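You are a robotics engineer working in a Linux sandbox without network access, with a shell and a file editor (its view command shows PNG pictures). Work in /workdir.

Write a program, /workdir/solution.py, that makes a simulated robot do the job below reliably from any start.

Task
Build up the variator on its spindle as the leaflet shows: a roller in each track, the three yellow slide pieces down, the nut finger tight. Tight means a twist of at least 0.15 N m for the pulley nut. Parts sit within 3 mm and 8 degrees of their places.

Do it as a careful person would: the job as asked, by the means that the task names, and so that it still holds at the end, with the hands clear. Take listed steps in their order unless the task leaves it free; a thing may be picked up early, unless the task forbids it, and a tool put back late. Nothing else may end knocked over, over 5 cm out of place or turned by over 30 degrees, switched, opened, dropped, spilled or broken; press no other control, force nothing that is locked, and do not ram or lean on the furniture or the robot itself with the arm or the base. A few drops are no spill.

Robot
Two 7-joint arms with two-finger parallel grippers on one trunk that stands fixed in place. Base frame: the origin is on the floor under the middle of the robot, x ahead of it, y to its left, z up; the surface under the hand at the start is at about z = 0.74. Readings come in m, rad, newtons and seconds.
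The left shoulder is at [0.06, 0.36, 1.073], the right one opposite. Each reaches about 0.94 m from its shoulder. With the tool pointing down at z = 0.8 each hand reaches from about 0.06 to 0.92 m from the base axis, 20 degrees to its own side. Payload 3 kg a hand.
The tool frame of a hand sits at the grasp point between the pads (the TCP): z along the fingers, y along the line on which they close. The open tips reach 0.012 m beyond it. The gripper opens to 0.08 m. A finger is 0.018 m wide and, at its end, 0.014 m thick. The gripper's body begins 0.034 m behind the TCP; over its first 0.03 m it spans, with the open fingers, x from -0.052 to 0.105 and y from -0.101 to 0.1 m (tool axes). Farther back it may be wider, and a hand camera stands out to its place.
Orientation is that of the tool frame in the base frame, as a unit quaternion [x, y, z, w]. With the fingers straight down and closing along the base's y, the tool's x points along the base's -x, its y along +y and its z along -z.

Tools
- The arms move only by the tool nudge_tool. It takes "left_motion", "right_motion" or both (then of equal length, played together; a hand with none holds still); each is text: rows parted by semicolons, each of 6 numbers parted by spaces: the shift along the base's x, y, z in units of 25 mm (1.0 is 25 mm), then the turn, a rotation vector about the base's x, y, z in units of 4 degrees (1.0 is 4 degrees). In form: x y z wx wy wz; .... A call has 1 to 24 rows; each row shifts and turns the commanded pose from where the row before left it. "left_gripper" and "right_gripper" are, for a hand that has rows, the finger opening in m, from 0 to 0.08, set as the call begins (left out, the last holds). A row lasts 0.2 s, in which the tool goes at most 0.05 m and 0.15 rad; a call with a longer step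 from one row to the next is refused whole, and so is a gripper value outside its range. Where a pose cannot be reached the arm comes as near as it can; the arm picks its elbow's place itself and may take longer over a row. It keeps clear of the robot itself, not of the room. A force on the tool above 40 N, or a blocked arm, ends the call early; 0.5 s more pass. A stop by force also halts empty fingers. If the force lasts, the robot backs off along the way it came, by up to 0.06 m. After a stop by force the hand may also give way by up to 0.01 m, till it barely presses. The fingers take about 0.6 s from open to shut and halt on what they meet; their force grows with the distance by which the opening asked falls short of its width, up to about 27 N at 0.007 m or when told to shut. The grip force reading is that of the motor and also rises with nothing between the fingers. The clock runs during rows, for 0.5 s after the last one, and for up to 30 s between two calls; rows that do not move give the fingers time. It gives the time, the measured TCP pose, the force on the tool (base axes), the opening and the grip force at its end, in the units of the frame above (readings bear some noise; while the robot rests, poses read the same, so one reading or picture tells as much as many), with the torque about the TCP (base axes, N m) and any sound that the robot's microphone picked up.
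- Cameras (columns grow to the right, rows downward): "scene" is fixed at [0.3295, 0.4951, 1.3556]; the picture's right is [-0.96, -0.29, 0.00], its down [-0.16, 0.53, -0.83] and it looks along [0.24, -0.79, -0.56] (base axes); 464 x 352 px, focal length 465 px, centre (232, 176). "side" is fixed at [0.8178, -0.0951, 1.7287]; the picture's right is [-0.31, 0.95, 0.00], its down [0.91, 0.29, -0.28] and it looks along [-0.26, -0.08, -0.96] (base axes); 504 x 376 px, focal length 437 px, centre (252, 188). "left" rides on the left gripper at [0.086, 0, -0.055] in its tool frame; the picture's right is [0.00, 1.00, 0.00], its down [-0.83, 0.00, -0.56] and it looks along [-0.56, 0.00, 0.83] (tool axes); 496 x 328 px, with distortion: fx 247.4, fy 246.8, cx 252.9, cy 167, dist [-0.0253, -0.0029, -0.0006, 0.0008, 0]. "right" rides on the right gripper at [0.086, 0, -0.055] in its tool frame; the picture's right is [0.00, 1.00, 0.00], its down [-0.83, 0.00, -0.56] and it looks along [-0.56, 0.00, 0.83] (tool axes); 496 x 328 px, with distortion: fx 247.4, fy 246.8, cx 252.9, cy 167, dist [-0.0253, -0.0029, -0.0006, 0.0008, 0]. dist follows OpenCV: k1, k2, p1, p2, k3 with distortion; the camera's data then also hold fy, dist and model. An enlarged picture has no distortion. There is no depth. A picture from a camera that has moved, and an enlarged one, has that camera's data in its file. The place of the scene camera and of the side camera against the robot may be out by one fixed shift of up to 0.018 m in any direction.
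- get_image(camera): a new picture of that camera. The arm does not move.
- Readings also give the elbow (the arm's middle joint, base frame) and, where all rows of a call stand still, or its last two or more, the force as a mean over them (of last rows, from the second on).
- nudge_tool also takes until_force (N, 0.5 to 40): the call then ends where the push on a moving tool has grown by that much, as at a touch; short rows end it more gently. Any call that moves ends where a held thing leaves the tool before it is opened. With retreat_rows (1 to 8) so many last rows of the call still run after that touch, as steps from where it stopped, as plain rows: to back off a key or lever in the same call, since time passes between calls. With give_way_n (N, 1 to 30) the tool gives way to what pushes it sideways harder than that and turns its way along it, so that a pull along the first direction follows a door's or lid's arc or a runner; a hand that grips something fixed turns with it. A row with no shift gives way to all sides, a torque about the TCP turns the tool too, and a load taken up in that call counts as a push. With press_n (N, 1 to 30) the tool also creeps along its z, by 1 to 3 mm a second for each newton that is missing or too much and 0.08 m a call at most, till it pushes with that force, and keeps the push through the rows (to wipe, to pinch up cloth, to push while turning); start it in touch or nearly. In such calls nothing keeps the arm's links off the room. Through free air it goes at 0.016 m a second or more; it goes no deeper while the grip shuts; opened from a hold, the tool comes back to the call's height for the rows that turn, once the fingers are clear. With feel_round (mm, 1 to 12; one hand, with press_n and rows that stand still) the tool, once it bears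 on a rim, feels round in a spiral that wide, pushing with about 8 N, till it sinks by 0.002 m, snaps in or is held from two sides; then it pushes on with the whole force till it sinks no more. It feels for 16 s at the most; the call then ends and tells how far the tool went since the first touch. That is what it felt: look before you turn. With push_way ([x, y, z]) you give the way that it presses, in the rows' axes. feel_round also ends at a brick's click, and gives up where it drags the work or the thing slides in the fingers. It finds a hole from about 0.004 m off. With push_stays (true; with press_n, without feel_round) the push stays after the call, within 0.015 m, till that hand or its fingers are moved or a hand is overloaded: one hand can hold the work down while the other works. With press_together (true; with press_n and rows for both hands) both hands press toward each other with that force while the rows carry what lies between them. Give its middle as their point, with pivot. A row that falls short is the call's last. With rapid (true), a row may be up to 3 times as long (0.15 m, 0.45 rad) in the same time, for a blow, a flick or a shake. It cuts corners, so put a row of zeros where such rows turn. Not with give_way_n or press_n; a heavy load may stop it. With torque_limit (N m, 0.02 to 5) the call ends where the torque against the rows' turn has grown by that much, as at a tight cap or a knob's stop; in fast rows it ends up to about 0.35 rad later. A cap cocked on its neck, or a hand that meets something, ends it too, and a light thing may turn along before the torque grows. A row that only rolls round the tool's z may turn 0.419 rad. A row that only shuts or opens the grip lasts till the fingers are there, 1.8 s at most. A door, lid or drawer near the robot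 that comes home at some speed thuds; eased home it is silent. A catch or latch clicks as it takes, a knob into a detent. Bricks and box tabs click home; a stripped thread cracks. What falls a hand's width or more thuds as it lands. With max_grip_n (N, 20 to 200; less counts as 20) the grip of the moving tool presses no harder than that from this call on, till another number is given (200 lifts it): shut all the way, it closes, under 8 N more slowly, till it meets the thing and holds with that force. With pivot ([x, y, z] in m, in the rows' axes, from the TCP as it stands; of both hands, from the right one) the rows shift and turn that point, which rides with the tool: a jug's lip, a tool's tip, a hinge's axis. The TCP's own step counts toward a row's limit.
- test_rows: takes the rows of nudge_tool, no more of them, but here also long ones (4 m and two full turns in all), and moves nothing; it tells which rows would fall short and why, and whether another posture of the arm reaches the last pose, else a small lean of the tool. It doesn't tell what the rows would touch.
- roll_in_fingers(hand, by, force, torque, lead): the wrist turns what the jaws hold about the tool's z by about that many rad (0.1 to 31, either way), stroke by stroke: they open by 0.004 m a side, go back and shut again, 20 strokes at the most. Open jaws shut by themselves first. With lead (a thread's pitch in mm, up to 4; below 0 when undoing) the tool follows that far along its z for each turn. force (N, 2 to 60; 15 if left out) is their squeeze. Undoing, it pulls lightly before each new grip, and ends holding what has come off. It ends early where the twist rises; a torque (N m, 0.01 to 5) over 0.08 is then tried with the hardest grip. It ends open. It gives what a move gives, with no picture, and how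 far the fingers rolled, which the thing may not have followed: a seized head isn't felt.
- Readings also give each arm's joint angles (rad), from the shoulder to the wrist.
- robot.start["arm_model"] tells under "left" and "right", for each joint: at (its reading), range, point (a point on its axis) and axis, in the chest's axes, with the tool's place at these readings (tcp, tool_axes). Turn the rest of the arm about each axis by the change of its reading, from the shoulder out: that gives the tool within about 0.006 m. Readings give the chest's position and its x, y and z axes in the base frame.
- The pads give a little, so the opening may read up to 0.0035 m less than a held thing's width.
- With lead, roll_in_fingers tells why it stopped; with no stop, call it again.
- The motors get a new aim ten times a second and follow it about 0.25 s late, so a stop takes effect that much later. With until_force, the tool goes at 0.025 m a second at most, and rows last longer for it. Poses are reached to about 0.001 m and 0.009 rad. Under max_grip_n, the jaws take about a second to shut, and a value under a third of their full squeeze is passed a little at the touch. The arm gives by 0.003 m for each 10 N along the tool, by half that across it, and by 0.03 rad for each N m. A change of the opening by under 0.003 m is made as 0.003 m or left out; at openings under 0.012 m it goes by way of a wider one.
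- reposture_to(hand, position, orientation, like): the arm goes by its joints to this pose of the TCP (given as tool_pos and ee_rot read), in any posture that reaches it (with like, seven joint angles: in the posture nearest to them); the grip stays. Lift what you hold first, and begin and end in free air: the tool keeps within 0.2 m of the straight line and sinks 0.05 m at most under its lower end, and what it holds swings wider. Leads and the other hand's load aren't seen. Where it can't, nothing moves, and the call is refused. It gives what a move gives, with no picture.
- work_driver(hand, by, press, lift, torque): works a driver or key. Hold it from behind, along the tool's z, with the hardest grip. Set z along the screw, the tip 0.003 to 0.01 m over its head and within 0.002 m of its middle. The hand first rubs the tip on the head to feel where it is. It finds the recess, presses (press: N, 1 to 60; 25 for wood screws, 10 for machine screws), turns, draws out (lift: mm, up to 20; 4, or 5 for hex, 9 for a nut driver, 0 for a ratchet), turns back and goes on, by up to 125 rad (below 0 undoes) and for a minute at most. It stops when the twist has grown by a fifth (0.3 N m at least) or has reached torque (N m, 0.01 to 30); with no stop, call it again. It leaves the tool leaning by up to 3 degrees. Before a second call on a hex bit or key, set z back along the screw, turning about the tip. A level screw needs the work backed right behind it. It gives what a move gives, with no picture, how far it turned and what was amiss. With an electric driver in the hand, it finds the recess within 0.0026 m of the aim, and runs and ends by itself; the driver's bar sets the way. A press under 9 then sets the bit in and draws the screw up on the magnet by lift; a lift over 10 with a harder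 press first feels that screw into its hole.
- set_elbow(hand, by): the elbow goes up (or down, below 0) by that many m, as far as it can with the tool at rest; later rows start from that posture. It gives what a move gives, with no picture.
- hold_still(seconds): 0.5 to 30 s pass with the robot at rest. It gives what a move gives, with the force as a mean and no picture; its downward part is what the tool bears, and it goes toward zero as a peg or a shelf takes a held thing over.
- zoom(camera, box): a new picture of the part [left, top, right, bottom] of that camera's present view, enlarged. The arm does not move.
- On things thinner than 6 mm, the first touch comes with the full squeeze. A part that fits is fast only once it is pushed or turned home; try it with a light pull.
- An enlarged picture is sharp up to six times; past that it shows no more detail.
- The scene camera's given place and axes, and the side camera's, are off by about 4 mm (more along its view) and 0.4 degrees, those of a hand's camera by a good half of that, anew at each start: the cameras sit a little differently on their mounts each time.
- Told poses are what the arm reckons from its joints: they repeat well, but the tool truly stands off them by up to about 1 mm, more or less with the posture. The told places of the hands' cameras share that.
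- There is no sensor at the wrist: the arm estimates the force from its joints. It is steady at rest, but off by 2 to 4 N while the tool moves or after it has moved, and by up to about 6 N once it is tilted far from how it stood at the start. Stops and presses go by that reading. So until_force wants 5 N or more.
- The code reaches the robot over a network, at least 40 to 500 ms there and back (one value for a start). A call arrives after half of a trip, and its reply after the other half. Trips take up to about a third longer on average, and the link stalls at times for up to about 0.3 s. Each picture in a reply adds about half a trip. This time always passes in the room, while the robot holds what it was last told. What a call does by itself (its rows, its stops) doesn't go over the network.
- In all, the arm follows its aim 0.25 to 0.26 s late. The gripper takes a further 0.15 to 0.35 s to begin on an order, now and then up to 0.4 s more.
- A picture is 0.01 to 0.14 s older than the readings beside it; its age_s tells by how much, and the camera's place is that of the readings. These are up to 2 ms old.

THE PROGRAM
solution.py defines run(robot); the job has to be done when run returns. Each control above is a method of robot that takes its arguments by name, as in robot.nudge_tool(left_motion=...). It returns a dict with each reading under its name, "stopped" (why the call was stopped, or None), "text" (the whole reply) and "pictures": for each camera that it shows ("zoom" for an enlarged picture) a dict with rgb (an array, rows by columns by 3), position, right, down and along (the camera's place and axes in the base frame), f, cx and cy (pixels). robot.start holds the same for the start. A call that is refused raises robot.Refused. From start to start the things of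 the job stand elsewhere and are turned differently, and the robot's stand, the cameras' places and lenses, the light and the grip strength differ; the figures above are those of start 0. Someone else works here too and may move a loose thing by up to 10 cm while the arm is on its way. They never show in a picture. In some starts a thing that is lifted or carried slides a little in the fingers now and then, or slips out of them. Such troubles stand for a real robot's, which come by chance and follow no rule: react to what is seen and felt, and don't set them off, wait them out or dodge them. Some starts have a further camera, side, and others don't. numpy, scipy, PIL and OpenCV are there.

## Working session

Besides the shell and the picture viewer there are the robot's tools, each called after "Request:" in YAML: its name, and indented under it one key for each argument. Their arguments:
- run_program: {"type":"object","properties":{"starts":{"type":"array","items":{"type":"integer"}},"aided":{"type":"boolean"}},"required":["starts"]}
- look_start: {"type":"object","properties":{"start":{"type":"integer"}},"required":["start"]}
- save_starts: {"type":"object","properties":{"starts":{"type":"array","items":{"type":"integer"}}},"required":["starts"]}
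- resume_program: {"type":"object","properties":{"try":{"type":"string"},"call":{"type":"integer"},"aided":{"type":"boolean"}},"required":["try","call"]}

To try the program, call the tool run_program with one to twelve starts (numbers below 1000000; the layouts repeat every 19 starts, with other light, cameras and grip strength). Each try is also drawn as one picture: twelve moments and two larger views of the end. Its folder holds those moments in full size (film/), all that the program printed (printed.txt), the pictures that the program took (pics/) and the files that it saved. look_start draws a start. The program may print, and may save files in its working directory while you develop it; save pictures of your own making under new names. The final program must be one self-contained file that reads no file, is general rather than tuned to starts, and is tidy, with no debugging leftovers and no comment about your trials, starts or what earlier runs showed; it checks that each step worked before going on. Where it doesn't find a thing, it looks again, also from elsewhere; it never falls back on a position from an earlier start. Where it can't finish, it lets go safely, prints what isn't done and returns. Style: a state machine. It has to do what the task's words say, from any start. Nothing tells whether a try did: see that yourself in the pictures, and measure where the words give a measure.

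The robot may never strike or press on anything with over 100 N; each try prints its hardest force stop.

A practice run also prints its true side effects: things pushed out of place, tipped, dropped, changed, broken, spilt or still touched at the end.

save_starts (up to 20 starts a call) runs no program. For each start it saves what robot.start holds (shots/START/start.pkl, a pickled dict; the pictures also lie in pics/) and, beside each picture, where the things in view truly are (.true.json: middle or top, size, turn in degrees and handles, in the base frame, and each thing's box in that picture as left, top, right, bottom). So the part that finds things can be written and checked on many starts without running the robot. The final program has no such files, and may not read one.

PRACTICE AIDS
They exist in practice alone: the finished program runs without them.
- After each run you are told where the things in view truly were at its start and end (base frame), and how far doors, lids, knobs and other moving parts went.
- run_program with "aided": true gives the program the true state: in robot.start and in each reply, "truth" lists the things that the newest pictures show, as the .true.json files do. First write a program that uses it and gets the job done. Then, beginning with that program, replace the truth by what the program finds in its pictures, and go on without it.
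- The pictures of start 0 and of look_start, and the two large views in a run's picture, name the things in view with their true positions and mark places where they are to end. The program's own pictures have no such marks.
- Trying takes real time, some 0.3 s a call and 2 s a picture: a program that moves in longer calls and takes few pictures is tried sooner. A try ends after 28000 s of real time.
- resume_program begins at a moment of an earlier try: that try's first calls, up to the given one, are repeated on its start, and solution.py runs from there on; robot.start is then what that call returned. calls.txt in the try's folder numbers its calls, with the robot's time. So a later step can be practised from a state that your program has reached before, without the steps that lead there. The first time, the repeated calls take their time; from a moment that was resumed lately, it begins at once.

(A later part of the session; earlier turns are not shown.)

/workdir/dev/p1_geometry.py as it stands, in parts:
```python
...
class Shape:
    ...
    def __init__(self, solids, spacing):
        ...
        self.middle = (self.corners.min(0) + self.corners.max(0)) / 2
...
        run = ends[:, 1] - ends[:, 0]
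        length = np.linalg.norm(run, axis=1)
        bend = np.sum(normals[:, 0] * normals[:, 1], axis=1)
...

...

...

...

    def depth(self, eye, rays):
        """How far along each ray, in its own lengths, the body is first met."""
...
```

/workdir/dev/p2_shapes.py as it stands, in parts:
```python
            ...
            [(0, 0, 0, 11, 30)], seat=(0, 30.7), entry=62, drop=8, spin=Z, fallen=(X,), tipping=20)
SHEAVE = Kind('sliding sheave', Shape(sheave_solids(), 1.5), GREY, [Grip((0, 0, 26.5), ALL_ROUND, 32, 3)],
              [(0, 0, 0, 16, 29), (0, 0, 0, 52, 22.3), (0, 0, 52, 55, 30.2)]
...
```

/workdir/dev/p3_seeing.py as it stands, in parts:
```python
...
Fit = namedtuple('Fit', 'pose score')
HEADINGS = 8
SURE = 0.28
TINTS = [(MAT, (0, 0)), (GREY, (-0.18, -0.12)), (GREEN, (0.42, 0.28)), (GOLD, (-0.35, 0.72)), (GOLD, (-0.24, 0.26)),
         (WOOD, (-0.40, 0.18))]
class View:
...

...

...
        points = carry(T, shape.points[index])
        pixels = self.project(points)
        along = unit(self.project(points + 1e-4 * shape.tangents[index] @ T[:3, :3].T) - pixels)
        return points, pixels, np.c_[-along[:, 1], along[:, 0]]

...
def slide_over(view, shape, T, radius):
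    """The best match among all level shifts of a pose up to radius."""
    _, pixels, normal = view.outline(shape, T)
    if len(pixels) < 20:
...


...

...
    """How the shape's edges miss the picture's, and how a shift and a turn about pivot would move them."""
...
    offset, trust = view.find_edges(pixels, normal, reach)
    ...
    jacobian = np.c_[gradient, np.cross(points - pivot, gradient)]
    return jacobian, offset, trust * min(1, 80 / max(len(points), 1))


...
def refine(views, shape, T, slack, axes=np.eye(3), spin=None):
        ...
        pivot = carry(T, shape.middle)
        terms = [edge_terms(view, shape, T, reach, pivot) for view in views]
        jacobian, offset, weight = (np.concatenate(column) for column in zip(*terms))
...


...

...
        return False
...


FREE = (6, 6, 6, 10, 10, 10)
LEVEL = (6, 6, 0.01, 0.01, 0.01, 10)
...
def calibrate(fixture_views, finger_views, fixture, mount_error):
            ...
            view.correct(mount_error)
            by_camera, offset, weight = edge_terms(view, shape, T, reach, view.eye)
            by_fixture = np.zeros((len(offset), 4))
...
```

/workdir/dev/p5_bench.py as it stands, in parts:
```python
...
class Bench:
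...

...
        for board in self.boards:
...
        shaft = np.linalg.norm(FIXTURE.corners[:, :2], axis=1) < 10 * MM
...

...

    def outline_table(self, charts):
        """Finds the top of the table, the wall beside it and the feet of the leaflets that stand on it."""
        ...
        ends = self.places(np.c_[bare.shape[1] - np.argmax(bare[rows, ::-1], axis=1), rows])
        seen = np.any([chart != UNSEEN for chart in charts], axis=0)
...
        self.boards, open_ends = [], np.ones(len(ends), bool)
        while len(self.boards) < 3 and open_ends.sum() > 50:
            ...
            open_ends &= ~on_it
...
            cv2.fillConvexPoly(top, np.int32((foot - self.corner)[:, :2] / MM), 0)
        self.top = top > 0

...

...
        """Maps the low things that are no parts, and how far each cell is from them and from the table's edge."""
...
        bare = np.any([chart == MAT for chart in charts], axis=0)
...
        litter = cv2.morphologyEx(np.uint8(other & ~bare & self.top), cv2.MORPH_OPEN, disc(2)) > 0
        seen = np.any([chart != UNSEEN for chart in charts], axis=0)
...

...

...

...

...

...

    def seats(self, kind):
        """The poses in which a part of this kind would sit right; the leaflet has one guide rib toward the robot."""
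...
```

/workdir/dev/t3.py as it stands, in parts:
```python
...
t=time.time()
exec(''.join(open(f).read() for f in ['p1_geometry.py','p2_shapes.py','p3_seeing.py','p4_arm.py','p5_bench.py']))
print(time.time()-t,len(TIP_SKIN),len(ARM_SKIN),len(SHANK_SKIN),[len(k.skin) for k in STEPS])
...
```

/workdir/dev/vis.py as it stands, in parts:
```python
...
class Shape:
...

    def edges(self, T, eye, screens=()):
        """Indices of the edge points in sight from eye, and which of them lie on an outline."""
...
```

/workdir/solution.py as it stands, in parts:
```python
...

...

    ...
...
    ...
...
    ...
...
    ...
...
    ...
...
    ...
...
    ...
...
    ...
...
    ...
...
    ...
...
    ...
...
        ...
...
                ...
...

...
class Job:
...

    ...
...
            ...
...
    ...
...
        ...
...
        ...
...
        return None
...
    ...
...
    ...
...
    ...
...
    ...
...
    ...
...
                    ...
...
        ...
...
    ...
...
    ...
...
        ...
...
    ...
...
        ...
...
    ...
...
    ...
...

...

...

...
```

View /tmp/m.png

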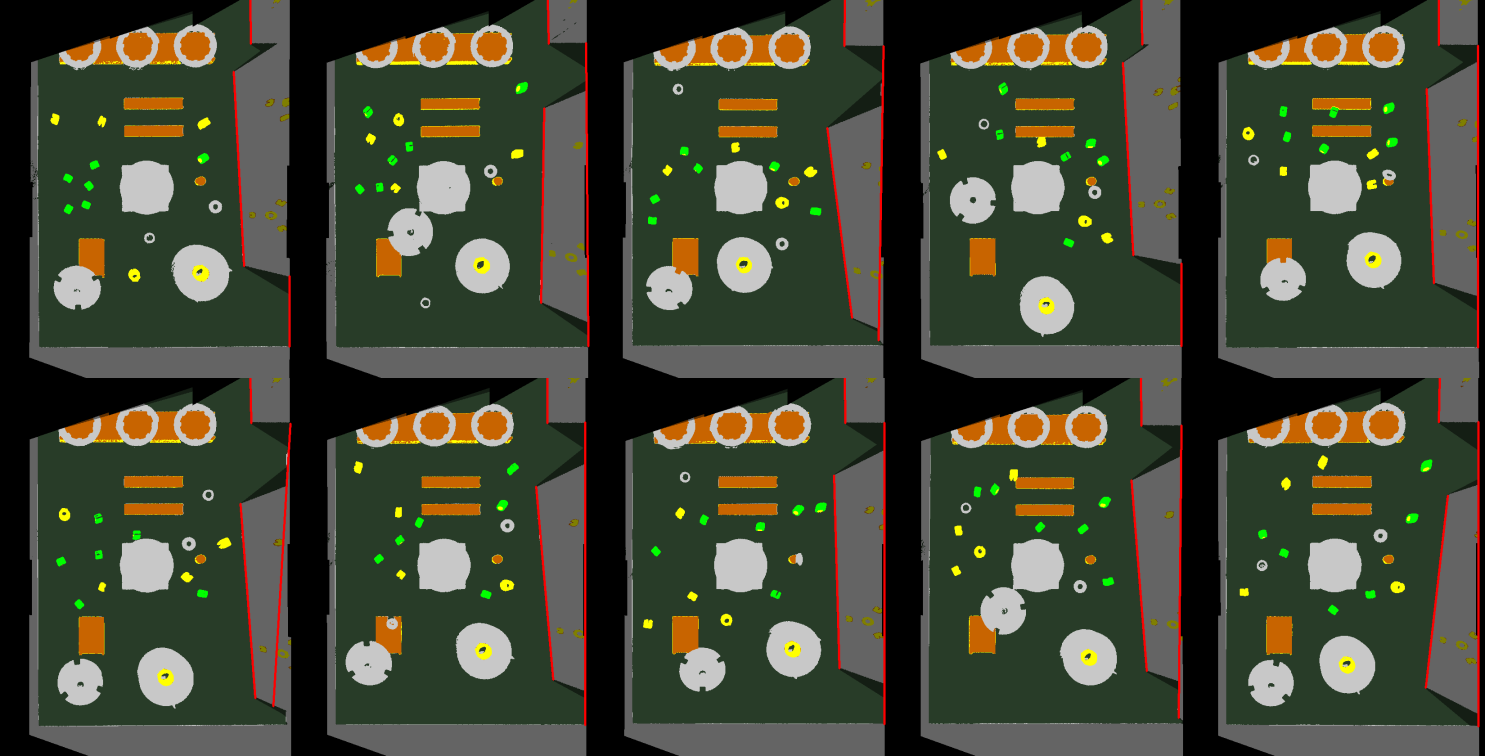

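```bash
cd /workdir/dev; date; python3 - <<'EOF'
s=open('p1_geometry.py').read()
old=s[s.index("    def edges(self, T, eye, screens=()):"):s.index("    def depth(self, eye, rays):")]
s=s.replace(old,'''    def edges(self, T, eye):
        """Indices of the edge points that the body itself does not hide from the eye."""
        facing = np.einsum('ijk,ik->ij', self.normals, self.points - carry(inverse(T), eye))
        index = np.flatnonzero((facing[:, 0] * facing[:, 1] < 0) | self.crease)
        return index[~self.hides(T, eye, carry(T, self.points[index]))]

    def hides(self, T, eye, points):
        """Which of the points lie behind the body, seen from the eye."""
        to_body = inverse(T)
        eye = carry(to_body, eye)
        rays = carry(to_body, points) - eye
        near = np.linalg.norm(np.cross(unit(rays), self.middle - eye), axis=1) < self.radius
        hidden = np.zeros(len(rays), bool)
        if near.any():
            hidden[near] = self.depth(eye, rays[near]) < 0.997
        return hidden

''')
s=s.replace("        run = ends[:, 1] - ends[:, 0]\n","        self.radius = np.linalg.norm(self.corners - self.middle, axis=1).max()\n        run = ends[:, 1] - ends[:, 0]\n")
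open('p1_geometry.py','w').write(s)

s=open('p2_shapes.py').read()
s=s.replace("        self.radius = np.linalg.norm(self.shape.corners - self.shape.middle, axis=1).max()\n","")
s=s.replace("Shape(sheave_solids(), 1.5), GOLD","Shape(sheave_solids(), 1.5), GREY")
open('p2_shapes.py','w').write(s)

s=open('p3_seeing.py').read()
old=s[s.index("    def outline(self, shape, T, index=None):"):s.index("        points = carry(T, shape.points[index])\n")]
s=s.replace(old,'''    def shows(self, points):
        """Which of the points are in the picture and behind none of its screens."""
        shown = self.inside(self.project(points), 3)
        for shape, place in self.screens:
            shown[shown] = ~shape.hides(place, self.eye, points[shown])
        return shown

    def outline(self, shape, T):
        """The shape's edge points in sight: their places, their pixels and their normals in the picture."""
        index = shape.edges(T, self.eye)
        index = index[self.shows(carry(T, shape.points[index]))]
''')
s=s.replace("return index, points, pixels, np.c_[","return points, pixels, np.c_[").replace("_, _, pixels, normal = view.outline","_, pixels, normal = view.outline")
s=s.replace("def edge_terms(view, shape, T, reach, pivot, index=None):","def edge_terms(view, shape, T, reach, pivot):").replace("index, points, pixels, normal = view.outline(shape, T, index)","points, pixels, normal = view.outline(shape, T)")
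s=s.replace("max(len(index), 1)), index","max(len(points), 1))").replace("reach, pivot)[:3] for view","reach, pivot) for view").replace("by_camera, offset, weight, _ =","by_camera, offset, weight =")
s=s.replace('''FREE = (6, 6, 6''','''def looks_like(view, kind, fit, mat_tint):
    """Whether the picture has the part's edges and its paint where the fit puts them."""
    points = carry(fit.pose, kind.shape.middle + 0.85 * (kind.skin - kind.shape.middle))
    pixels = np.round(view.project(points[view.shows(points)])).astype(int)
    if fit.score < SURE or len(pixels) < 8:
        return False
    return np.mean(view.paints(mat_tint)[pixels[:, 1], pixels[:, 0]] == kind.paint) > (0.1 if kind is BOSS else 0.4)


FREE = (6, 6, 6''')
s=s.replace("HEADINGS = 8\n","HEADINGS = 8\nSURE = 0.28\n")
open('p3_seeing.py','w').write(s)

s=open('p5_bench.py').read()
s=s.replace('''        ends = ends[ends[:, 0] > self.fixture[0, 3] + 0.08]
''','''        seen = np.any([chart != UNSEEN for chart in charts], axis=0)
        ends = ends[(ends[:, 0] > self.fixture[0, 3] + 0.08) & self.read(seen, ends + 10 * MM * X)]
''')
s=s.replace('''            foot = carry(board.pose, [(-0.002, -board.half_width, 0), (-0.002, board.half_width, 0),
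                                      (0.3, board.half_width + 0.2, 0), (0.3, -board.half_width - 0.2, 0)])
            cv2.fillConvexPoly(top, np.int32((foot - self.corner)[:, :2] / MM), 0)
''','''            foot = carry(board.pose, rectangle(0, 0.3, -board.half_width, board.half_width, 0))
            cv2.fillConvexPoly(top, np.int32((foot - self.corner)[:, :2] / MM), 0)
''')
old=s[s.index("    def fixture_shadow"):s.index("    def outline_table")]
s=s.replace(old,'''    def explained(self, eye):
        """For each paint, the cells in which the things known so far show it to the eye."""
        beyond = ~self.top
        for board in self.boards:
            face = [(height * np.tan(BOARD_LEAN), side * board.half_width, height) for height in (0, 0.15) for side in (-1, 1)]
            beyond = beyond | self.shadow(eye, carry(board.pose, face))
        cells = {GREY: beyond.copy(), GREEN: beyond.copy(), GOLD: beyond.copy()}
        shaft = np.linalg.norm(FIXTURE.corners[:, :2], axis=1) < 10 * MM
        base = FIXTURE.corners[:, 2] < 15 * MM
        for which in (shaft, base, ~shaft & ~base):
            cells[GREY] |= self.shadow(eye, carry(self.fixture, FIXTURE.corners[which]))
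        for part in self.parts:
            corners = part.kind.shape.corners
            cells[GREY] |= self.shadow(eye, carry(part.pose, corners))
            core = self.shadow(eye, carry(part.pose, corners[np.linalg.norm(corners[:, :2], axis=1) < 17 * MM]))
            if part.kind is ROLLER:
                cells[GREEN] |= core
            if part.kind in (SHEAVE, SLIDE, NUT) or part.kind is ROLLER and not part.seated:
                cells[GOLD] |= core
        return cells

    def patches(self, chart, eye):
        """The patches of paint that nothing known explains: their places and the kinds they may be, big ones first."""
        left = {paint: np.uint8((chart == paint) & ~cells) for paint, cells in self.explained(eye).items()}
        width = distance_to(cv2.morphologyEx(left[GREY] | left[GOLD], cv2.MORPH_CLOSE, disc(9)) == 0)
        while width.max() > 28 * MM:
            cell = np.unravel_index(np.argmax(width), width.shape)[::-1]
            yield self.places(cell), (SHEAVE, PLATE)
            cv2.circle(width, tuple(map(int, cell)), 70, 0, -1)
        for paint, kinds in ((GREEN, (ROLLER,)), (GOLD, (SLIDE, NUT)), (GREY, (BOSS, WASHER))):
            mask = cv2.morphologyEx(left[paint], cv2.MORPH_OPEN, disc(2 if paint == GOLD else 1))
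            _, _, sizes, middles = cv2.connectedComponentsWithStats(cv2.morphologyEx(mask, cv2.MORPH_CLOSE, disc(3)))
            for area, middle in sorted(zip(sizes[:, cv2.CC_STAT_AREA], middles), key=lambda patch: -patch[0]):
                if 50 < area < 1800:
                    yield self.places(middle), kinds

''')
old=s[s.index("    def note_litter"):s.index("        litter = cv2.morph")]
s=s.replace(old,'''    def note_litter(self, sights):
        """Maps the low things that are no parts, and how far each cell is from them and from the table's edge."""
        charts = [chart for chart, _ in sights]
        bare = np.any([chart == MAT for chart in charts], axis=0)
        other = np.any([(chart == WOOD) | (chart != UNSEEN) & ~self.explained(eye)[GREY] for chart, eye in sights], axis=0)
''')
s=s.replace('''    def seats(self, kind):''','''    def missing(self, kind):
        return sum(part.kind is kind for part in self.parts) < kind.count

    def due(self):
        """The kind of part that the leaflet asks for next, or None."""
        return next((kind for kind in STEPS if len(self.seated(kind)) < kind.count), None)

    def off_spindle(self, point):
        return np.linalg.norm(point[..., :2] - self.fixture[:2, 3], axis=-1)

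    def levels(self, eye, place):
        """The heights on which a thing may lie that the eye sees in front of this place on the table."""
        deck = self.table + (64.5 if self.seated(PLATE) else 47 if self.seated(SHEAVE) else 25) * MM
        over_deck = eye + (place - eye) * (deck + 8 * MM - eye[2]) / (place[2] - eye[2])
        return [self.table] + [deck] * bool(self.off_spindle(over_deck) < 60 * MM)

    def seats(self, kind):''')
open('p5_bench.py','w').write(s)
EOF
cat > p6_planner.py <<'EOF'


# ---------------------------------------------------------------- choosing grasps, places, viewpoints and routes

Grasp = namedtuple('Grasp', 'cost part pose tool width direct')
HOVER = 62 * MM
SPARE = 10 * MM
MARGIN = 14 * MM
EASY = 25
DETOUR = 45
PITCHES = np.arange(-35, 51, 5) * DEG
YAWS = np.arange(0, 360, 15) * DEG
NOTHING = np.zeros((0, 3))


def lacking(value, enough):
    """By how many mm a distance falls short."""
    return np.maximum(enough - value / MM, 0)


class Planner:
    """Weighs the ways in which the hand can do a thing; costs are in points, and lower is better."""

    def __init__(self, arm, bench):
        self.arm, self.bench, self.chain = arm, bench, arm.chain

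    def room(self, tools, gap, posts, load=NOTHING, aloft=False):
        """The hand's least distance from everything; the table counts for its tips and its load only when aloft."""
        low = np.concatenate([both_fingers(TIP_SKIN, gap), load])
        points = carry(tools, np.concatenate([low, both_fingers(SHANK_SKIN, gap), ARM_SKIN]))
        heights = points[..., 2] - self.bench.table
        floor = heights.min(1) - LITTER_HEIGHT if aloft else heights[:, len(low):].min(1) - 3 * MM
        return np.minimum(self.bench.clearance(points, posts), floor)

    def sight(self, tools, point, posts):
        """How far the line from the camera to a point passes from everything."""
        rays = (tools @ self.arm.mount)[:, :3, 3] - point
        return self.bench.clearance(point + unit(rays)[:, None] * np.arange(16, 130, 4)[:, None] * MM, posts)

    def workable(self, tools):
        """The postures at these poses, and whether the arm can come straight down to each from above."""
        angles, fine = self.chain.solve(np.concatenate([tools, raised(tools, HOVER)]))
        low, high = np.split(angles, 2)
        return low, np.logical_and(*np.split(fine, 2)) & (np.abs(high - low).max(1) < 0.7)

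    def rate(self, part, poses, tools, grip, posts, direct):
        """The possible ones among these grasps of a part, each with its cost."""
        width = grip.width * MM
        tips = both_fingers(TIP_SKIN, width + SPARE)
        lift = np.maximum(self.bench.table + 0.3 * MM - carry(tools, tips)[..., 2].min(1), 0)
        tools = raised(tools, lift)
        angles, fine = self.workable(tools)
        fine &= lift <= max(grip.bite - 1, 0) * MM
        if not fine.any():
            return []
        poses, tools, angles = poses[fine], tools[fine], angles[fine]
        room = self.room(tools, width + SPARE, posts)
        cost = 0.5 * lacking(room, 10) ** 2 + 8 * lacking(self.bench.litter_clearance(carry(tools, tips)), 3)
        cost += 0.3 * tilt_of(tools @ DOWN) / DEG + 30 * np.abs(tools[:, 2, 1]) + 2 * np.abs(angles - self.arm.angles).max(1)
        cost += lacking(self.sight(raised(tools, HOVER), part.middle, posts), 8) + DETOUR * (not direct)
        for missed in part.missed:
            cost += 25 * (np.linalg.norm(difference(tools, missed) / np.repeat([10 * MM, 25 * DEG], 3), axis=1) < 1)
        return [Grasp(cost[k], part, poses[k], tools[k], width, direct) for k in np.flatnonzero(room > 1.2 * MM)]

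    def direct_grasps(self, part, posts):
        """The grasps with which the part can be fitted at once."""
        kind, grip = part.kind, part.kind.grips[0]
        if kind.askew(part.pose) > 40 * DEG:
            return []
        place = np.multiply(grip.centre, MM) + (TIP - grip.bite * MM) * UP
        holds = np.array([frame(place, [np.cross(UP, axis), axis, -UP]) for axis in grip.axes])
        if kind.seat[0]:
            holds = np.array([hold for hold in holds if self.chain.solve(self.bench.free_seats(kind) @ hold)[1].any()])
        twins = [np.eye(4)]
        if kind is ROLLER:
            twins = [pose(turn=yaw * UP) @ pose(turn=roll * DEG * Y) for yaw in (0, np.pi) for roll in range(-30, 31, 10)]
        poses = np.repeat(kind.plainest(part.pose) @ np.array(twins), len(holds), axis=0)
        return self.rate(part, poses, poses @ np.tile(holds, (len(twins), 1, 1)), grip, posts, True) if len(holds) else []

    def fetching_grasps(self, part, posts):
        """The best grasps with which the part can be set down elsewhere, the right way up or nearer to that."""
        kind, place, grasps = part.kind, part.kind.plainest(part.pose), []
        pitches = PITCHES[np.abs(PITCHES) < 31 * DEG] if kind in (SHEAVE, PLATE) else PITCHES
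        for grip in kind.grips[kind is ROLLER:]:
            tools = []
            for axis in np.array(grip.axes) @ place[:3, :3].T:
                if abs(axis[2]) < 0.15:
                    up = unit(UP - axis[2] * axis)
                    centre = carry(place, np.multiply(grip.centre, MM)) + (TIP + (0.5 - grip.bite) * MM) * up
                    tools += list(frame(centre, [np.cross(up, axis), axis, -up]) @ pose(turn=np.outer(pitches, Y)))
            if tools:
                grasps += self.rate(part, np.tile(place, (len(tools), 1, 1)), np.array(tools), grip, posts, False)
        rated = [grasp._replace(cost=grasp.cost + self.settings(part, inverse(grasp.tool) @ place, grasp.width)[1][0])
                 for grasp in sorted(grasps, key=lambda grasp: grasp.cost)[:120]]
        return [grasp for grasp in rated if np.isfinite(grasp.cost)]

    def best_grasp(self, parts, fetch=False, at_its_turn=False):
        """The cheapest grasp of any of these parts, or None; with fetch, one for setting it aside."""
        posts = self.bench.obstacles_at_its_turn if at_its_turn else self.bench.obstacles
        grasps = [] if fetch else [grasp for part in parts for grasp in self.direct_grasps(part, posts(part))]
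        if all(grasp.cost > DETOUR for grasp in grasps):
            grasps += [grasp for part in parts for grasp in self.fetching_grasps(part, posts(part))]
        return min(grasps, key=lambda grasp: grasp.cost, default=None)

    def settings(self, part, held, width):
        """Tool poses that set a held part down at the origin, with their costs, best first."""
        kind = part.kind
        exact = np.arctan2(*kind.up(DOWN @ held)[::2])
        tools = pointing_down((0, 0, 0)) @ pose(turn=np.outer(np.r_[PITCHES, -exact], Y))
        low = np.concatenate([carry(held, kind.skin), TIP_SKIN])
        shift = -carry(tools @ held, kind.shape.middle[None])[:, 0]
        shift[:, 2] = -carry(tools, low)[..., 2].min(1)
        tools = pose(shift) @ tools
        off = kind.askew(tools @ held) / DEG
        if kind.askew(part.pose) > 135 * DEG:
            off = np.maximum(off - 90, 0)
        fall = carry(tools @ held, kind.skin)[..., 2].min(1)
        cost = 0.8 * off + 0.2 * tilt_of(tools @ DOWN) / DEG + 2 * fall / MM
        cost[(off > kind.tipping) | (carry(tools, PALM.corners)[..., 2].min(1) < 4 * MM)] = np.inf
        order = np.argsort(cost)
        return tools[order], cost[order]

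    def clear_spots(self, part, posts, avoid):
        """Places on the table where a part may stand, the most promising ones first and well apart."""
        bench, radius = self.bench, part.kind.shape.radius
        spots = bench.places(np.mgrid[0:bench.CELLS[0]:10, 0:bench.CELLS[1]:10].reshape(2, -1).T)
        edge = bench.read(bench.free, spots) - min(radius, 55 * MM)
        round_about = bench.clearance(spots[:, None] + ring(min(radius, 55 * MM), 5 * MM, 16), posts)
        cost = lacking(edge, 25) + lacking(round_about, 35) + 0.5 * lacking(bench.off_spindle(spots), 150)
        cost += 0.3 * lacking(0.12 - np.abs(np.linalg.norm((spots - self.chain.shoulder)[:, :2], axis=1) - 0.53), 0)
        cost += 30 * np.linalg.norm(spots - part.middle, axis=1) + 0.3 * lacking(spots[:, 1] - bench.wall, 130)
        cost[(edge < 2 * MM) | (round_about < 4 * MM)] = np.inf
        for spot in avoid:
            cost[np.linalg.norm((spots - spot)[:, :2], axis=1) < 30 * MM] = np.inf
        for _ in range(16):
            if np.isfinite(cost.min()):
                spot = spots[np.argmin(cost)]
                cost[np.linalg.norm(spots - spot, axis=1) < 35 * MM] = np.inf
                yield spot

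    def putting_down(self, part, held, width, avoid):
        """The tool pose that sets a held part where it can best be taken again, or None."""
        kind, posts, best = part.kind, self.bench.obstacles(part), (np.inf, None)
        settings, costs = self.settings(part, held, width)
        count = min(3, np.isfinite(costs).sum())
        if not count:
            return None
        settings = (pose(turn=np.outer(YAWS, UP))[:, None] @ settings[:count]).reshape(-1, 4, 4)
        for spot in self.clear_spots(part, posts, avoid):
            tools = pose(spot) @ settings
            angles, fine = self.workable(tools)
            if not fine.any():
                continue
            tools, room = tools[fine], self.room(tools[fine], width + SPARE, posts)
            cost = np.tile(costs[:count], len(YAWS))[fine] - costs[0] + lacking(room, 12) ** 2
            cost += 8 * lacking(self.bench.litter_clearance(carry(tools, np.r_[PALM.corners, both_fingers(TIP_SKIN, width + SPARE)])), 5)
            cost += np.abs(angles[fine] - self.arm.angles).max(1) + np.where(room > 3 * MM, 0, np.inf)
            for k in np.argsort(cost)[:5]:
                then = Part(kind, kind.at_rest(tools[k] @ held, self.bench.table))
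                later = np.concatenate([posts, self.bench.obstacles_at_its_turn(part)])
                grasps = self.direct_grasps(then, later) or self.fetching_grasps(then, later)
                total = cost[k] + min((grasp.cost - DETOUR * (kind.askew(then.pose) > 1) for grasp in grasps), default=200)
                if total < best[0]:
                    best = total, tools[k]
                if total < EASY:
                    return tools[k]
        return best[1]

    def viewpoint(self, part, unlike=None):
        """A tool pose with a clear view of a part, the present one if it will do; unlike is an eye to keep away from."""
        point, posts, mount = part.middle, self.bench.obstacles(part), self.arm.mount
        nearest = 0.13 + part.kind.shape.radius
        tools = [pointing_down((0, 0, 0), yaw, pitch * DEG) for yaw in YAWS[::2] for pitch in (-20, 0, 20)]
        tools = [pose(point - carry(tool @ mount, distance * Z)) @ tool for tool in tools for distance in (nearest, nearest + 0.06)]
        tools = np.array([self.arm.aim] + tools)
        angles, fine = self.chain.solve(tools)
        cameras = tools @ mount
        x, y, z = np.einsum('nij,ni->jn', cameras[:, :3, :3], point - cameras[:, :3, 3])
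        fine[0] = (abs(x[0]) < 0.6 * z[0] and abs(y[0] + 0.1 * z[0]) < 0.36 * z[0] and z[0] < nearest + 0.08)
        cost = 2 * lacking(self.sight(tools, point, posts), 8) + 2 * np.abs(angles - self.arm.angles).max(1)
        cost[1:] += 5 + 0.1 * tilt_of(tools[1:] @ DOWN) / DEG + 50 * (z[1:] - nearest)
        if unlike is not None:
            cost += 60 * np.maximum(unit(cameras[:, :3, 3] - point) @ unit(unlike - point) - 0.8, 0) / 0.2
        for k in np.argsort(np.where(fine, cost, np.inf))[:fine.sum()]:
            if k == 0 or self.room(tools[[k]], self.arm.gap, self.bench.obstacles(), aloft=True)[0] > MARGIN:
                return tools[k]
        raise Setback(f'there is no place from which to see the {part.kind.name}')

    def route(self, start, target, posts, load):
        """The lowest clear way: straight up, over by the joints, straight down. Gives its two corners and a posture."""
        lifts = np.array([0, 15, 30, 50, 75, 100, 130, 170, 220]) * MM
        corners = []
        for end in (start, target):
            tools = raised(end, lifts)
            angles, fine = self.chain.solve(tools)
            fine[0] |= end is start
            fine = np.logical_and.accumulate(fine) & (self.room(tools, self.arm.gap, posts, load, True) > MARGIN)
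            corners.append([(lifts[k], tools[k], angles[k]) for k in np.flatnonzero(fine)])
        pairs = sorted(((a, b) for a in corners[0] for b in corners[1]), key=lambda pair: pair[0][0] + pair[1][0])
        for (_, first, leave), (_, second, arrive) in pairs:
            count = int(np.sum(np.abs(arrive - leave) * (0.7, 0.7, 0.5, 0.5, 0.3, 0.3, 0.12)) / (12 * MM)) + 3
            path = self.chain.forward(np.linspace(leave, arrive, count))[0]
            if self.room(path, self.arm.gap, posts, load, True).min() > MARGIN - 1 * MM:
                return first, second, arrive
        return None
EOF
cat > p7_job.py <<'EOF'


# ---------------------------------------------------------------- the job

TABLE = 0.74
OVERVIEWS = [((0.52, -0.24, 1.04), 10), ((0.45, -0.10, 1.08), 10), ((0.45, -0.38, 1.08), 10), ((0.58, -0.24, 1.10), 0)]
CALIBRATION_VIEWS = [(0.05, 0.21, 0), (-0.05, 0.21, 0), (0, 0.13, -60), (0, 0.13, 0), (0, 0.13, 60), (0, 0.13, 120),
                     (0, 0.13, 180), (0, 0.21, 150), (0, 0.21, 60)]
SURVEY_VIEWS = [((-0.08, -0.04, 0.29), 0, 15), ((0, -0.04, 0.29), 0, 0), ((0.03, 0, 0.27), 180, 15),
                ((0.05, 0.15, 0.27), 0, 10), ((0.05, -0.17, 0.27), 0, 10), ((-0.06, 0.15, 0.29), 60, 10)]
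ROLLER_TIPS = 60.8 * MM
THREAD_PITCH = 1.25
TWIST = 0.3
MOST_SETBACKS = 40
MOST_GRASPS = 60


class Job:
    """The state machine: each state is a method that gives the next state, and a Setback leads to recover."""

    def __init__(self, robot):
        self.arm, self.other_arm = Arm(robot, 'right'), Arm(robot, 'left')
        self.bench = self.planner = self.mat_tint = None
        self.grasp = self.part = self.held = self.seat = None
        self.calibrated = self.tight = False
        self.cleared, self.inspected, self.spots_taken = set(), set(), []
        self.setbacks = self.grasps = self.looks = self.vain_surveys = 0

    def run(self):
        state = self.make_way
        while state:
            try:
                state = state()
            except Setback as setback:
                print(f'{state.__name__}: {setback}')
                self.setbacks += 1
                state = self.recover if self.setbacks < MOST_SETBACKS else self.give_up

    # ------------------------------------------------ moving and looking

    def travel(self, target):
        """Takes the hand, and what it holds, clear of everything to a pose."""
        arm, bench = self.arm, self.bench
        load = carry(self.held, self.part.kind.skin) if arm.held_gap else NOTHING
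        posts = bench.obstacles(self.part if arm.held_gap else None)
        step = difference(arm.aim, target)
        if np.linalg.norm(step[:3]) < 15 * MM and np.linalg.norm(step[3:]) < 6 * DEG:
            return arm.move(target) if step.any() else None
        routes = [self.planner.route(arm.aim, target, posts, load)]
        if not routes[0]:
            above = pointing_down(bench.fixture[:3, 3] + (0, 0, 0.24), 30 * DEG)
            routes = [self.planner.route(arm.aim, above, posts, load), self.planner.route(above, target, posts, load)]
        if not all(routes):
            raise Setback('there is no clear way for the hand')
        for first, second, angles in routes:
            if first[2, 3] > arm.aim[2, 3] + 1 * MM:
                arm.move(first)
            arm.swing(second, angles)
        if arm.aim[2, 3] > target[2, 3] + 1 * MM and arm.creep(target):
            raise Setback('the hand touched something on its way down')
        return None

    def picture(self, shape, T, margin, target=None):
        """An enlarged picture of a shape, which knows what may stand in front of it; target is the part that it is."""
        view = self.arm.look_at(carry(T, shape.corners), margin)
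        in_hand = self.part if self.arm.held_gap else None
        view.screens += [(FIXTURE, self.bench.fixture)]
        view.screens += [(part.kind.shape, view.tool @ self.held if part is in_hand else part.pose)
                         for part in self.bench.parts if part is not target and (part.seated or part is in_hand)]
        return view

    def observe(self, part, margin, unlike=None):
        self.travel(self.planner.viewpoint(part, unlike))
        return self.picture(part.kind.shape, part.pose, margin, part)

    def identify(self, eye, place, kinds):
        """Enlarges a patch of the survey and adds the part that it shows, if that is one not yet known."""
        bench, found = self.bench, []
        size = max(kind.shape.radius for kind in kinds)
        view = self.arm.look_at(place + ring(size, 0, 8), 18 * MM)
        view.screens += [(FIXTURE, bench.fixture)] + [(part.kind.shape, part.pose) for part in bench.parts if part.seated]
        for level in bench.levels(eye, place):
            for kind in kinds:
                point = view.on_level(view.project(place), level + np.ptp(kind.shape.corners[:, 2]) * 0.65)[0]
                fit, on_table = recognise(view, kind, point, level, bench.table, 10 * MM + size / 5)
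                if looks_like(view, kind, fit, self.mat_tint):
                    found.append((fit.score, Part(kind, fit.pose, on_table=on_table)))
        if found:
            part = max(found, key=lambda entry: entry[0])[1]
            twin = any(other.kind is part.kind and np.linalg.norm(other.middle - part.middle) < 12 * MM for other in bench.parts)
            if bench.missing(part.kind) and not twin:
                bench.parts.append(part)

    def see_in_hand(self):
        """Measures how the part sits in the fingers."""
        kind = self.part.kind
        view = self.picture(kind.shape, self.arm.tool @ self.held, 7 * MM, self.part)
        tilts = [0] if kind.spin is Y else [0, 8, -8, 18, -18, 30, -30]
        guesses = [view.tool @ pose(TIP / 2 * Z, tilt * DEG * Y) @ pose(-TIP / 2 * Z) @ self.held for tilt in tilts]
        fit = best_fit(view, kind.shape, guesses, 8 * MM, (4, 0.5, 4, 1, 10, 3), view.tool[:3, :3], kind.spin)
        if fit.score < SURE:
            return False
        self.held = inverse(view.tool) @ fit.pose
        return True

    def see_sheave(self):
        """Measures the sheave anew, as it turns freely on the boss."""
        sheave = self.bench.seated(SHEAVE)[0]
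        shape = RIBS if self.bench.seated(PLATE) else SHEAVE.shape
        view = self.picture(SHEAVE.shape, sheave.pose, 3 * MM, sheave)
        for turns in ([0, 3, -3], range(-57, 60, 6)):
            guesses = [sheave.pose @ pose(turn=turn * DEG * UP) for turn in turns]
            fit = best_fit(view, shape, guesses, 1.5 * MM, (1, 1, 0.01, 0.01, 0.01, 3), tries=2)
            if fit.score > SURE + 0.05 and self.bench.off_spindle(fit.pose[:3, 3]) < 2.5 * MM:
                sheave.pose = fit.pose
                return

    def sits_right(self, part, view):
        """Measures a part at its seat, and marks it as seated, as loose or as gone."""
        kind, bench = part.kind, self.bench
        seats = bench.seats(kind)
        seat = seats[np.argmin(np.linalg.norm(seats[:, :3, 3] - part.pose[:3, 3], axis=1))]
        start = upright(*seat[:3, 3], yaw_of(seat if kind.seat[0] else part.pose))
        turns = np.arange(0, kind.period, 10) if kind.period and not kind.seat[0] else [0]
        guesses = [raised(start, height * MM) @ pose(turn=turn * DEG * UP)
                   for height in np.arange(0, kind.entry + 1, 4 + kind.entry / 6) for turn in turns]
        fit = best_fit(view, kind.shape, guesses, 3 * MM, (3, 3, 3, 3, 3, 5), spin=kind.spin)
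        if not looks_like(view, kind, fit, self.mat_tint):
            bench.parts.remove(part)
            part.seated = False
            return False
        middle = carry(fit.pose, kind.shape.middle)
        ray = unit(middle - view.eye)
        miss = middle - carry(start, kind.shape.middle)
        along = np.clip(-miss[:2] @ ray[:2] / (ray[:2] @ ray[:2]), -3 * MM, 3 * MM)
        turn = wrapped(yaw_of(fit.pose) - yaw_of(seat), kind.period * DEG) if kind in (ROLLER, PLATE, SLIDE) else 0
        part.pose, part.on_table = pose(along * ray) @ fit.pose, False
        part.seated = np.linalg.norm(miss + along * ray) < 2.2 * MM and max(kind.askew(fit.pose), abs(turn)) < 7 * DEG
        if part.seated:
            part.pose = upright(*seat[:3, 3], yaw_of(fit.pose))
        return part.seated

    def let_go(self, width):
        self.arm.open_to(self.arm.gap + width)
        self.arm.move(raised(self.arm.aim, HOVER))

    # ------------------------------------------------ getting to know the bench

    def make_way(self):
        self.other_arm.move(pointing_down((0.30, 0.28, 1.06)), 30 * MM)
        return self.find_spindle

    def find_spindle(self):
        arm = self.arm
        for position, pitch in OVERVIEWS:
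            overview = pointing_down(position, 0, pitch * DEG)
            arm.swing(overview, arm.chain.solve(overview[None])[0][0])
            view = arm.look()
            places = view.on_level(np.mgrid[0.1:0.91:0.08, 0.08:0.7:0.1].reshape(2, -1).T * (view.width, view.height), TABLE)
            rough = sorted((slide_over(view, FIXTURE, upright(*place), 45 * MM) for place in places), key=lambda fit: -fit.score)
            for guess in rough[:5]:
                close = arm.look_at(carry(guess.pose, FIXTURE.corners), 20 * MM)
                guesses = [guess.pose @ pose(turn=turn * DEG * UP) for turn in range(-40, 50, 10)]
                fit = best_fit(close, FIXTURE, guesses, 12 * MM, (10, 10, 3, 0.1, 0.1, 5))
                if fit.score > 0.45:
                    around = view.project(carry(fit.pose, np.concatenate([ring(r * MM, 0) for r in range(80, 180, 10)])))
                    self.mat_tint = np.median(view.sample(view.tint(), around[view.inside(around)][None])[0], axis=0)
                    self.bench = Bench(upright(*fit.pose[:3, 3], yaw_of(fit.pose)))
                    self.planner = Planner(arm, self.bench)
                    return self.calibrate
        print('the spindle is nowhere to be seen')
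        return self.give_up

    def calibrate(self):
        arm, fixture, views = self.arm, self.bench.fixture, []
        arm.open_to(30 * MM)
        for aside, height, yaw in CALIBRATION_VIEWS:
            self.travel(pointing_down(fixture[:3, 3] + (0, aside, height), yaw * DEG))
            views.append(arm.look_at(carry(fixture, FIXTURE.corners)))
            arm.learn_mount(views[-1])
        self.travel(pointing_down(fixture[:3, 3] + SURVEY_VIEWS[0][0]))
        fingers = arm.look_at(np.concatenate([carry(place, PAD.corners) for place in arm.finger_poses(arm.tool)]))
        fingers.screens = []
        mount_error, fit = calibrate(views, [(fingers, arm.finger_poses(fingers.tool))], fixture, arm.mount_error)
        if fit.score < SURE:
            raise Setback('the pictures of the fixture do not agree')
        arm.mount_error, self.calibrated = mount_error, True
        self.bench = Bench(fit.pose)
        self.planner = Planner(arm, self.bench)
        return self.survey

    def survey(self):
        """Finds all loose parts anew, from more and more sides while one is missing."""
        bench, sights = self.bench, []
        for offset, yaw, pitch in SURVEY_VIEWS:
            if len(sights) >= 2 and not any(bench.missing(kind) for kind in STEPS):
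                break
            self.travel(pointing_down(bench.fixture[:3, 3] + offset, yaw * DEG, pitch * DEG))
            views = self.arm.look_over()
            sights.append((bench.chart(views, self.mat_tint), views[0].eye))
            if len(sights) == 1:
                bench.parts = [part for part in bench.parts if part.seated]
            if len(sights) <= 2:
                bench.outline_table([chart for chart, _ in sights])
            tried = []
            while len(tried) < 30:
                patch = next(((place, kinds) for place, kinds in bench.patches(*sights[-1]) if any(map(bench.missing, kinds))
                              and all(np.linalg.norm(place - other) > 4 * MM for other in tried)), None)
                if not patch:
                    break
                tried.append(patch[0])
                self.identify(views[0].eye, *patch)
        bench.note_litter(sights)
        self.spots_taken = []
        self.vain_surveys = 0 if bench.loose(bench.due()) else self.vain_surveys + 1
        return self.choose

    # ------------------------------------------------ one part

    def choose(self):
        """Decides which part to take next, and how."""
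        bench, planner, kind = self.bench, self.planner, self.bench.due()
        if kind in (PLATE, None) and kind not in self.inspected:
            return self.inspect
        if kind is None:
            return self.finish
        parts = bench.loose(kind)
        if not parts and self.vain_surveys < 2:
            return self.survey
        self.grasp, self.looks = None, 0
        if kind is SHEAVE:
            self.grasp = self.in_the_way()
        self.grasp = self.grasp or planner.best_grasp(parts)
        if not self.grasp:
            near = [other for other in bench.loose() for part in parts if other is not part
                    and np.linalg.norm(other.middle - part.middle) < other.kind.shape.radius + 60 * MM]
            self.grasp = planner.best_grasp(near, fetch=True)
        if not self.grasp or self.grasps >= MOST_GRASPS:
            print(f'the {kind.name} ' + ('cannot be taken' if parts else 'is nowhere to be seen'))
            return self.give_up
        self.part = self.grasp.part
        return self.approach

    def in_the_way(self):
        """A grasp for a part that the variator would shut in, and that can still be moved; or None."""
        for part in self.bench.loose():
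            if part.kind is not SHEAVE and self.bench.off_spindle(part.middle) < 0.17 and part not in self.cleared:
                later = self.planner.best_grasp([part], at_its_turn=True)
                if not later or later.cost > DETOUR + EASY:
                    now = self.planner.best_grasp([part], fetch=True)
                    if now and (not later or now.cost < later.cost - 5):
                        return now
                self.cleared.add(part)
        return None

    def approach(self):
        """Hovers over the part, measures it from there and plans the grasp anew."""
        arm, bench, part, kind = self.arm, self.bench, self.part, self.part.kind
        self.travel(raised(self.grasp.tool, HOVER))
        view = self.observe(part, 12 * MM)
        level = bench.table if part.on_table else carry(part.pose, kind.shape.corners)[:, 2].min()
        fit, on_table = recognise(view, kind, part.middle, level, bench.table, 12 * MM, [part.pose])
        if not looks_like(view, kind, fit, self.mat_tint):
            bench.parts.remove(part)
            raise Setback(f'the {kind.name} is not where it was')
        moved = np.linalg.norm(carry(fit.pose, kind.shape.middle) - part.middle)
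        part.pose, part.on_table = fit.pose, on_table
        if not on_table:
            part.pose = refine([view, self.observe(part, 8 * MM, view.eye)], kind.shape, fit.pose, FREE, spin=kind.spin).pose
        before = self.grasp
        self.grasp = self.planner.best_grasp([part], fetch=kind is not bench.due())
        self.looks += 1
        if not self.grasp:
            return self.choose
        elsewhere = moved > 6 * MM or np.linalg.norm(difference(before.tool, self.grasp.tool)[3:]) > 40 * DEG
        return self.approach if elsewhere and on_table and self.looks < 3 else self.take

    def take(self):
        arm, bench, part, kind, grasp = self.arm, self.bench, self.part, self.part.kind, self.grasp
        self.grasps += 1
        part.missed.append(grasp.tool)
        self.travel(raised(grasp.tool, HOVER))
        arm.open_to(grasp.width + SPARE)
        arm.settle(raised(grasp.tool, HOVER), (0, 0, 0), 0.5 * MM)
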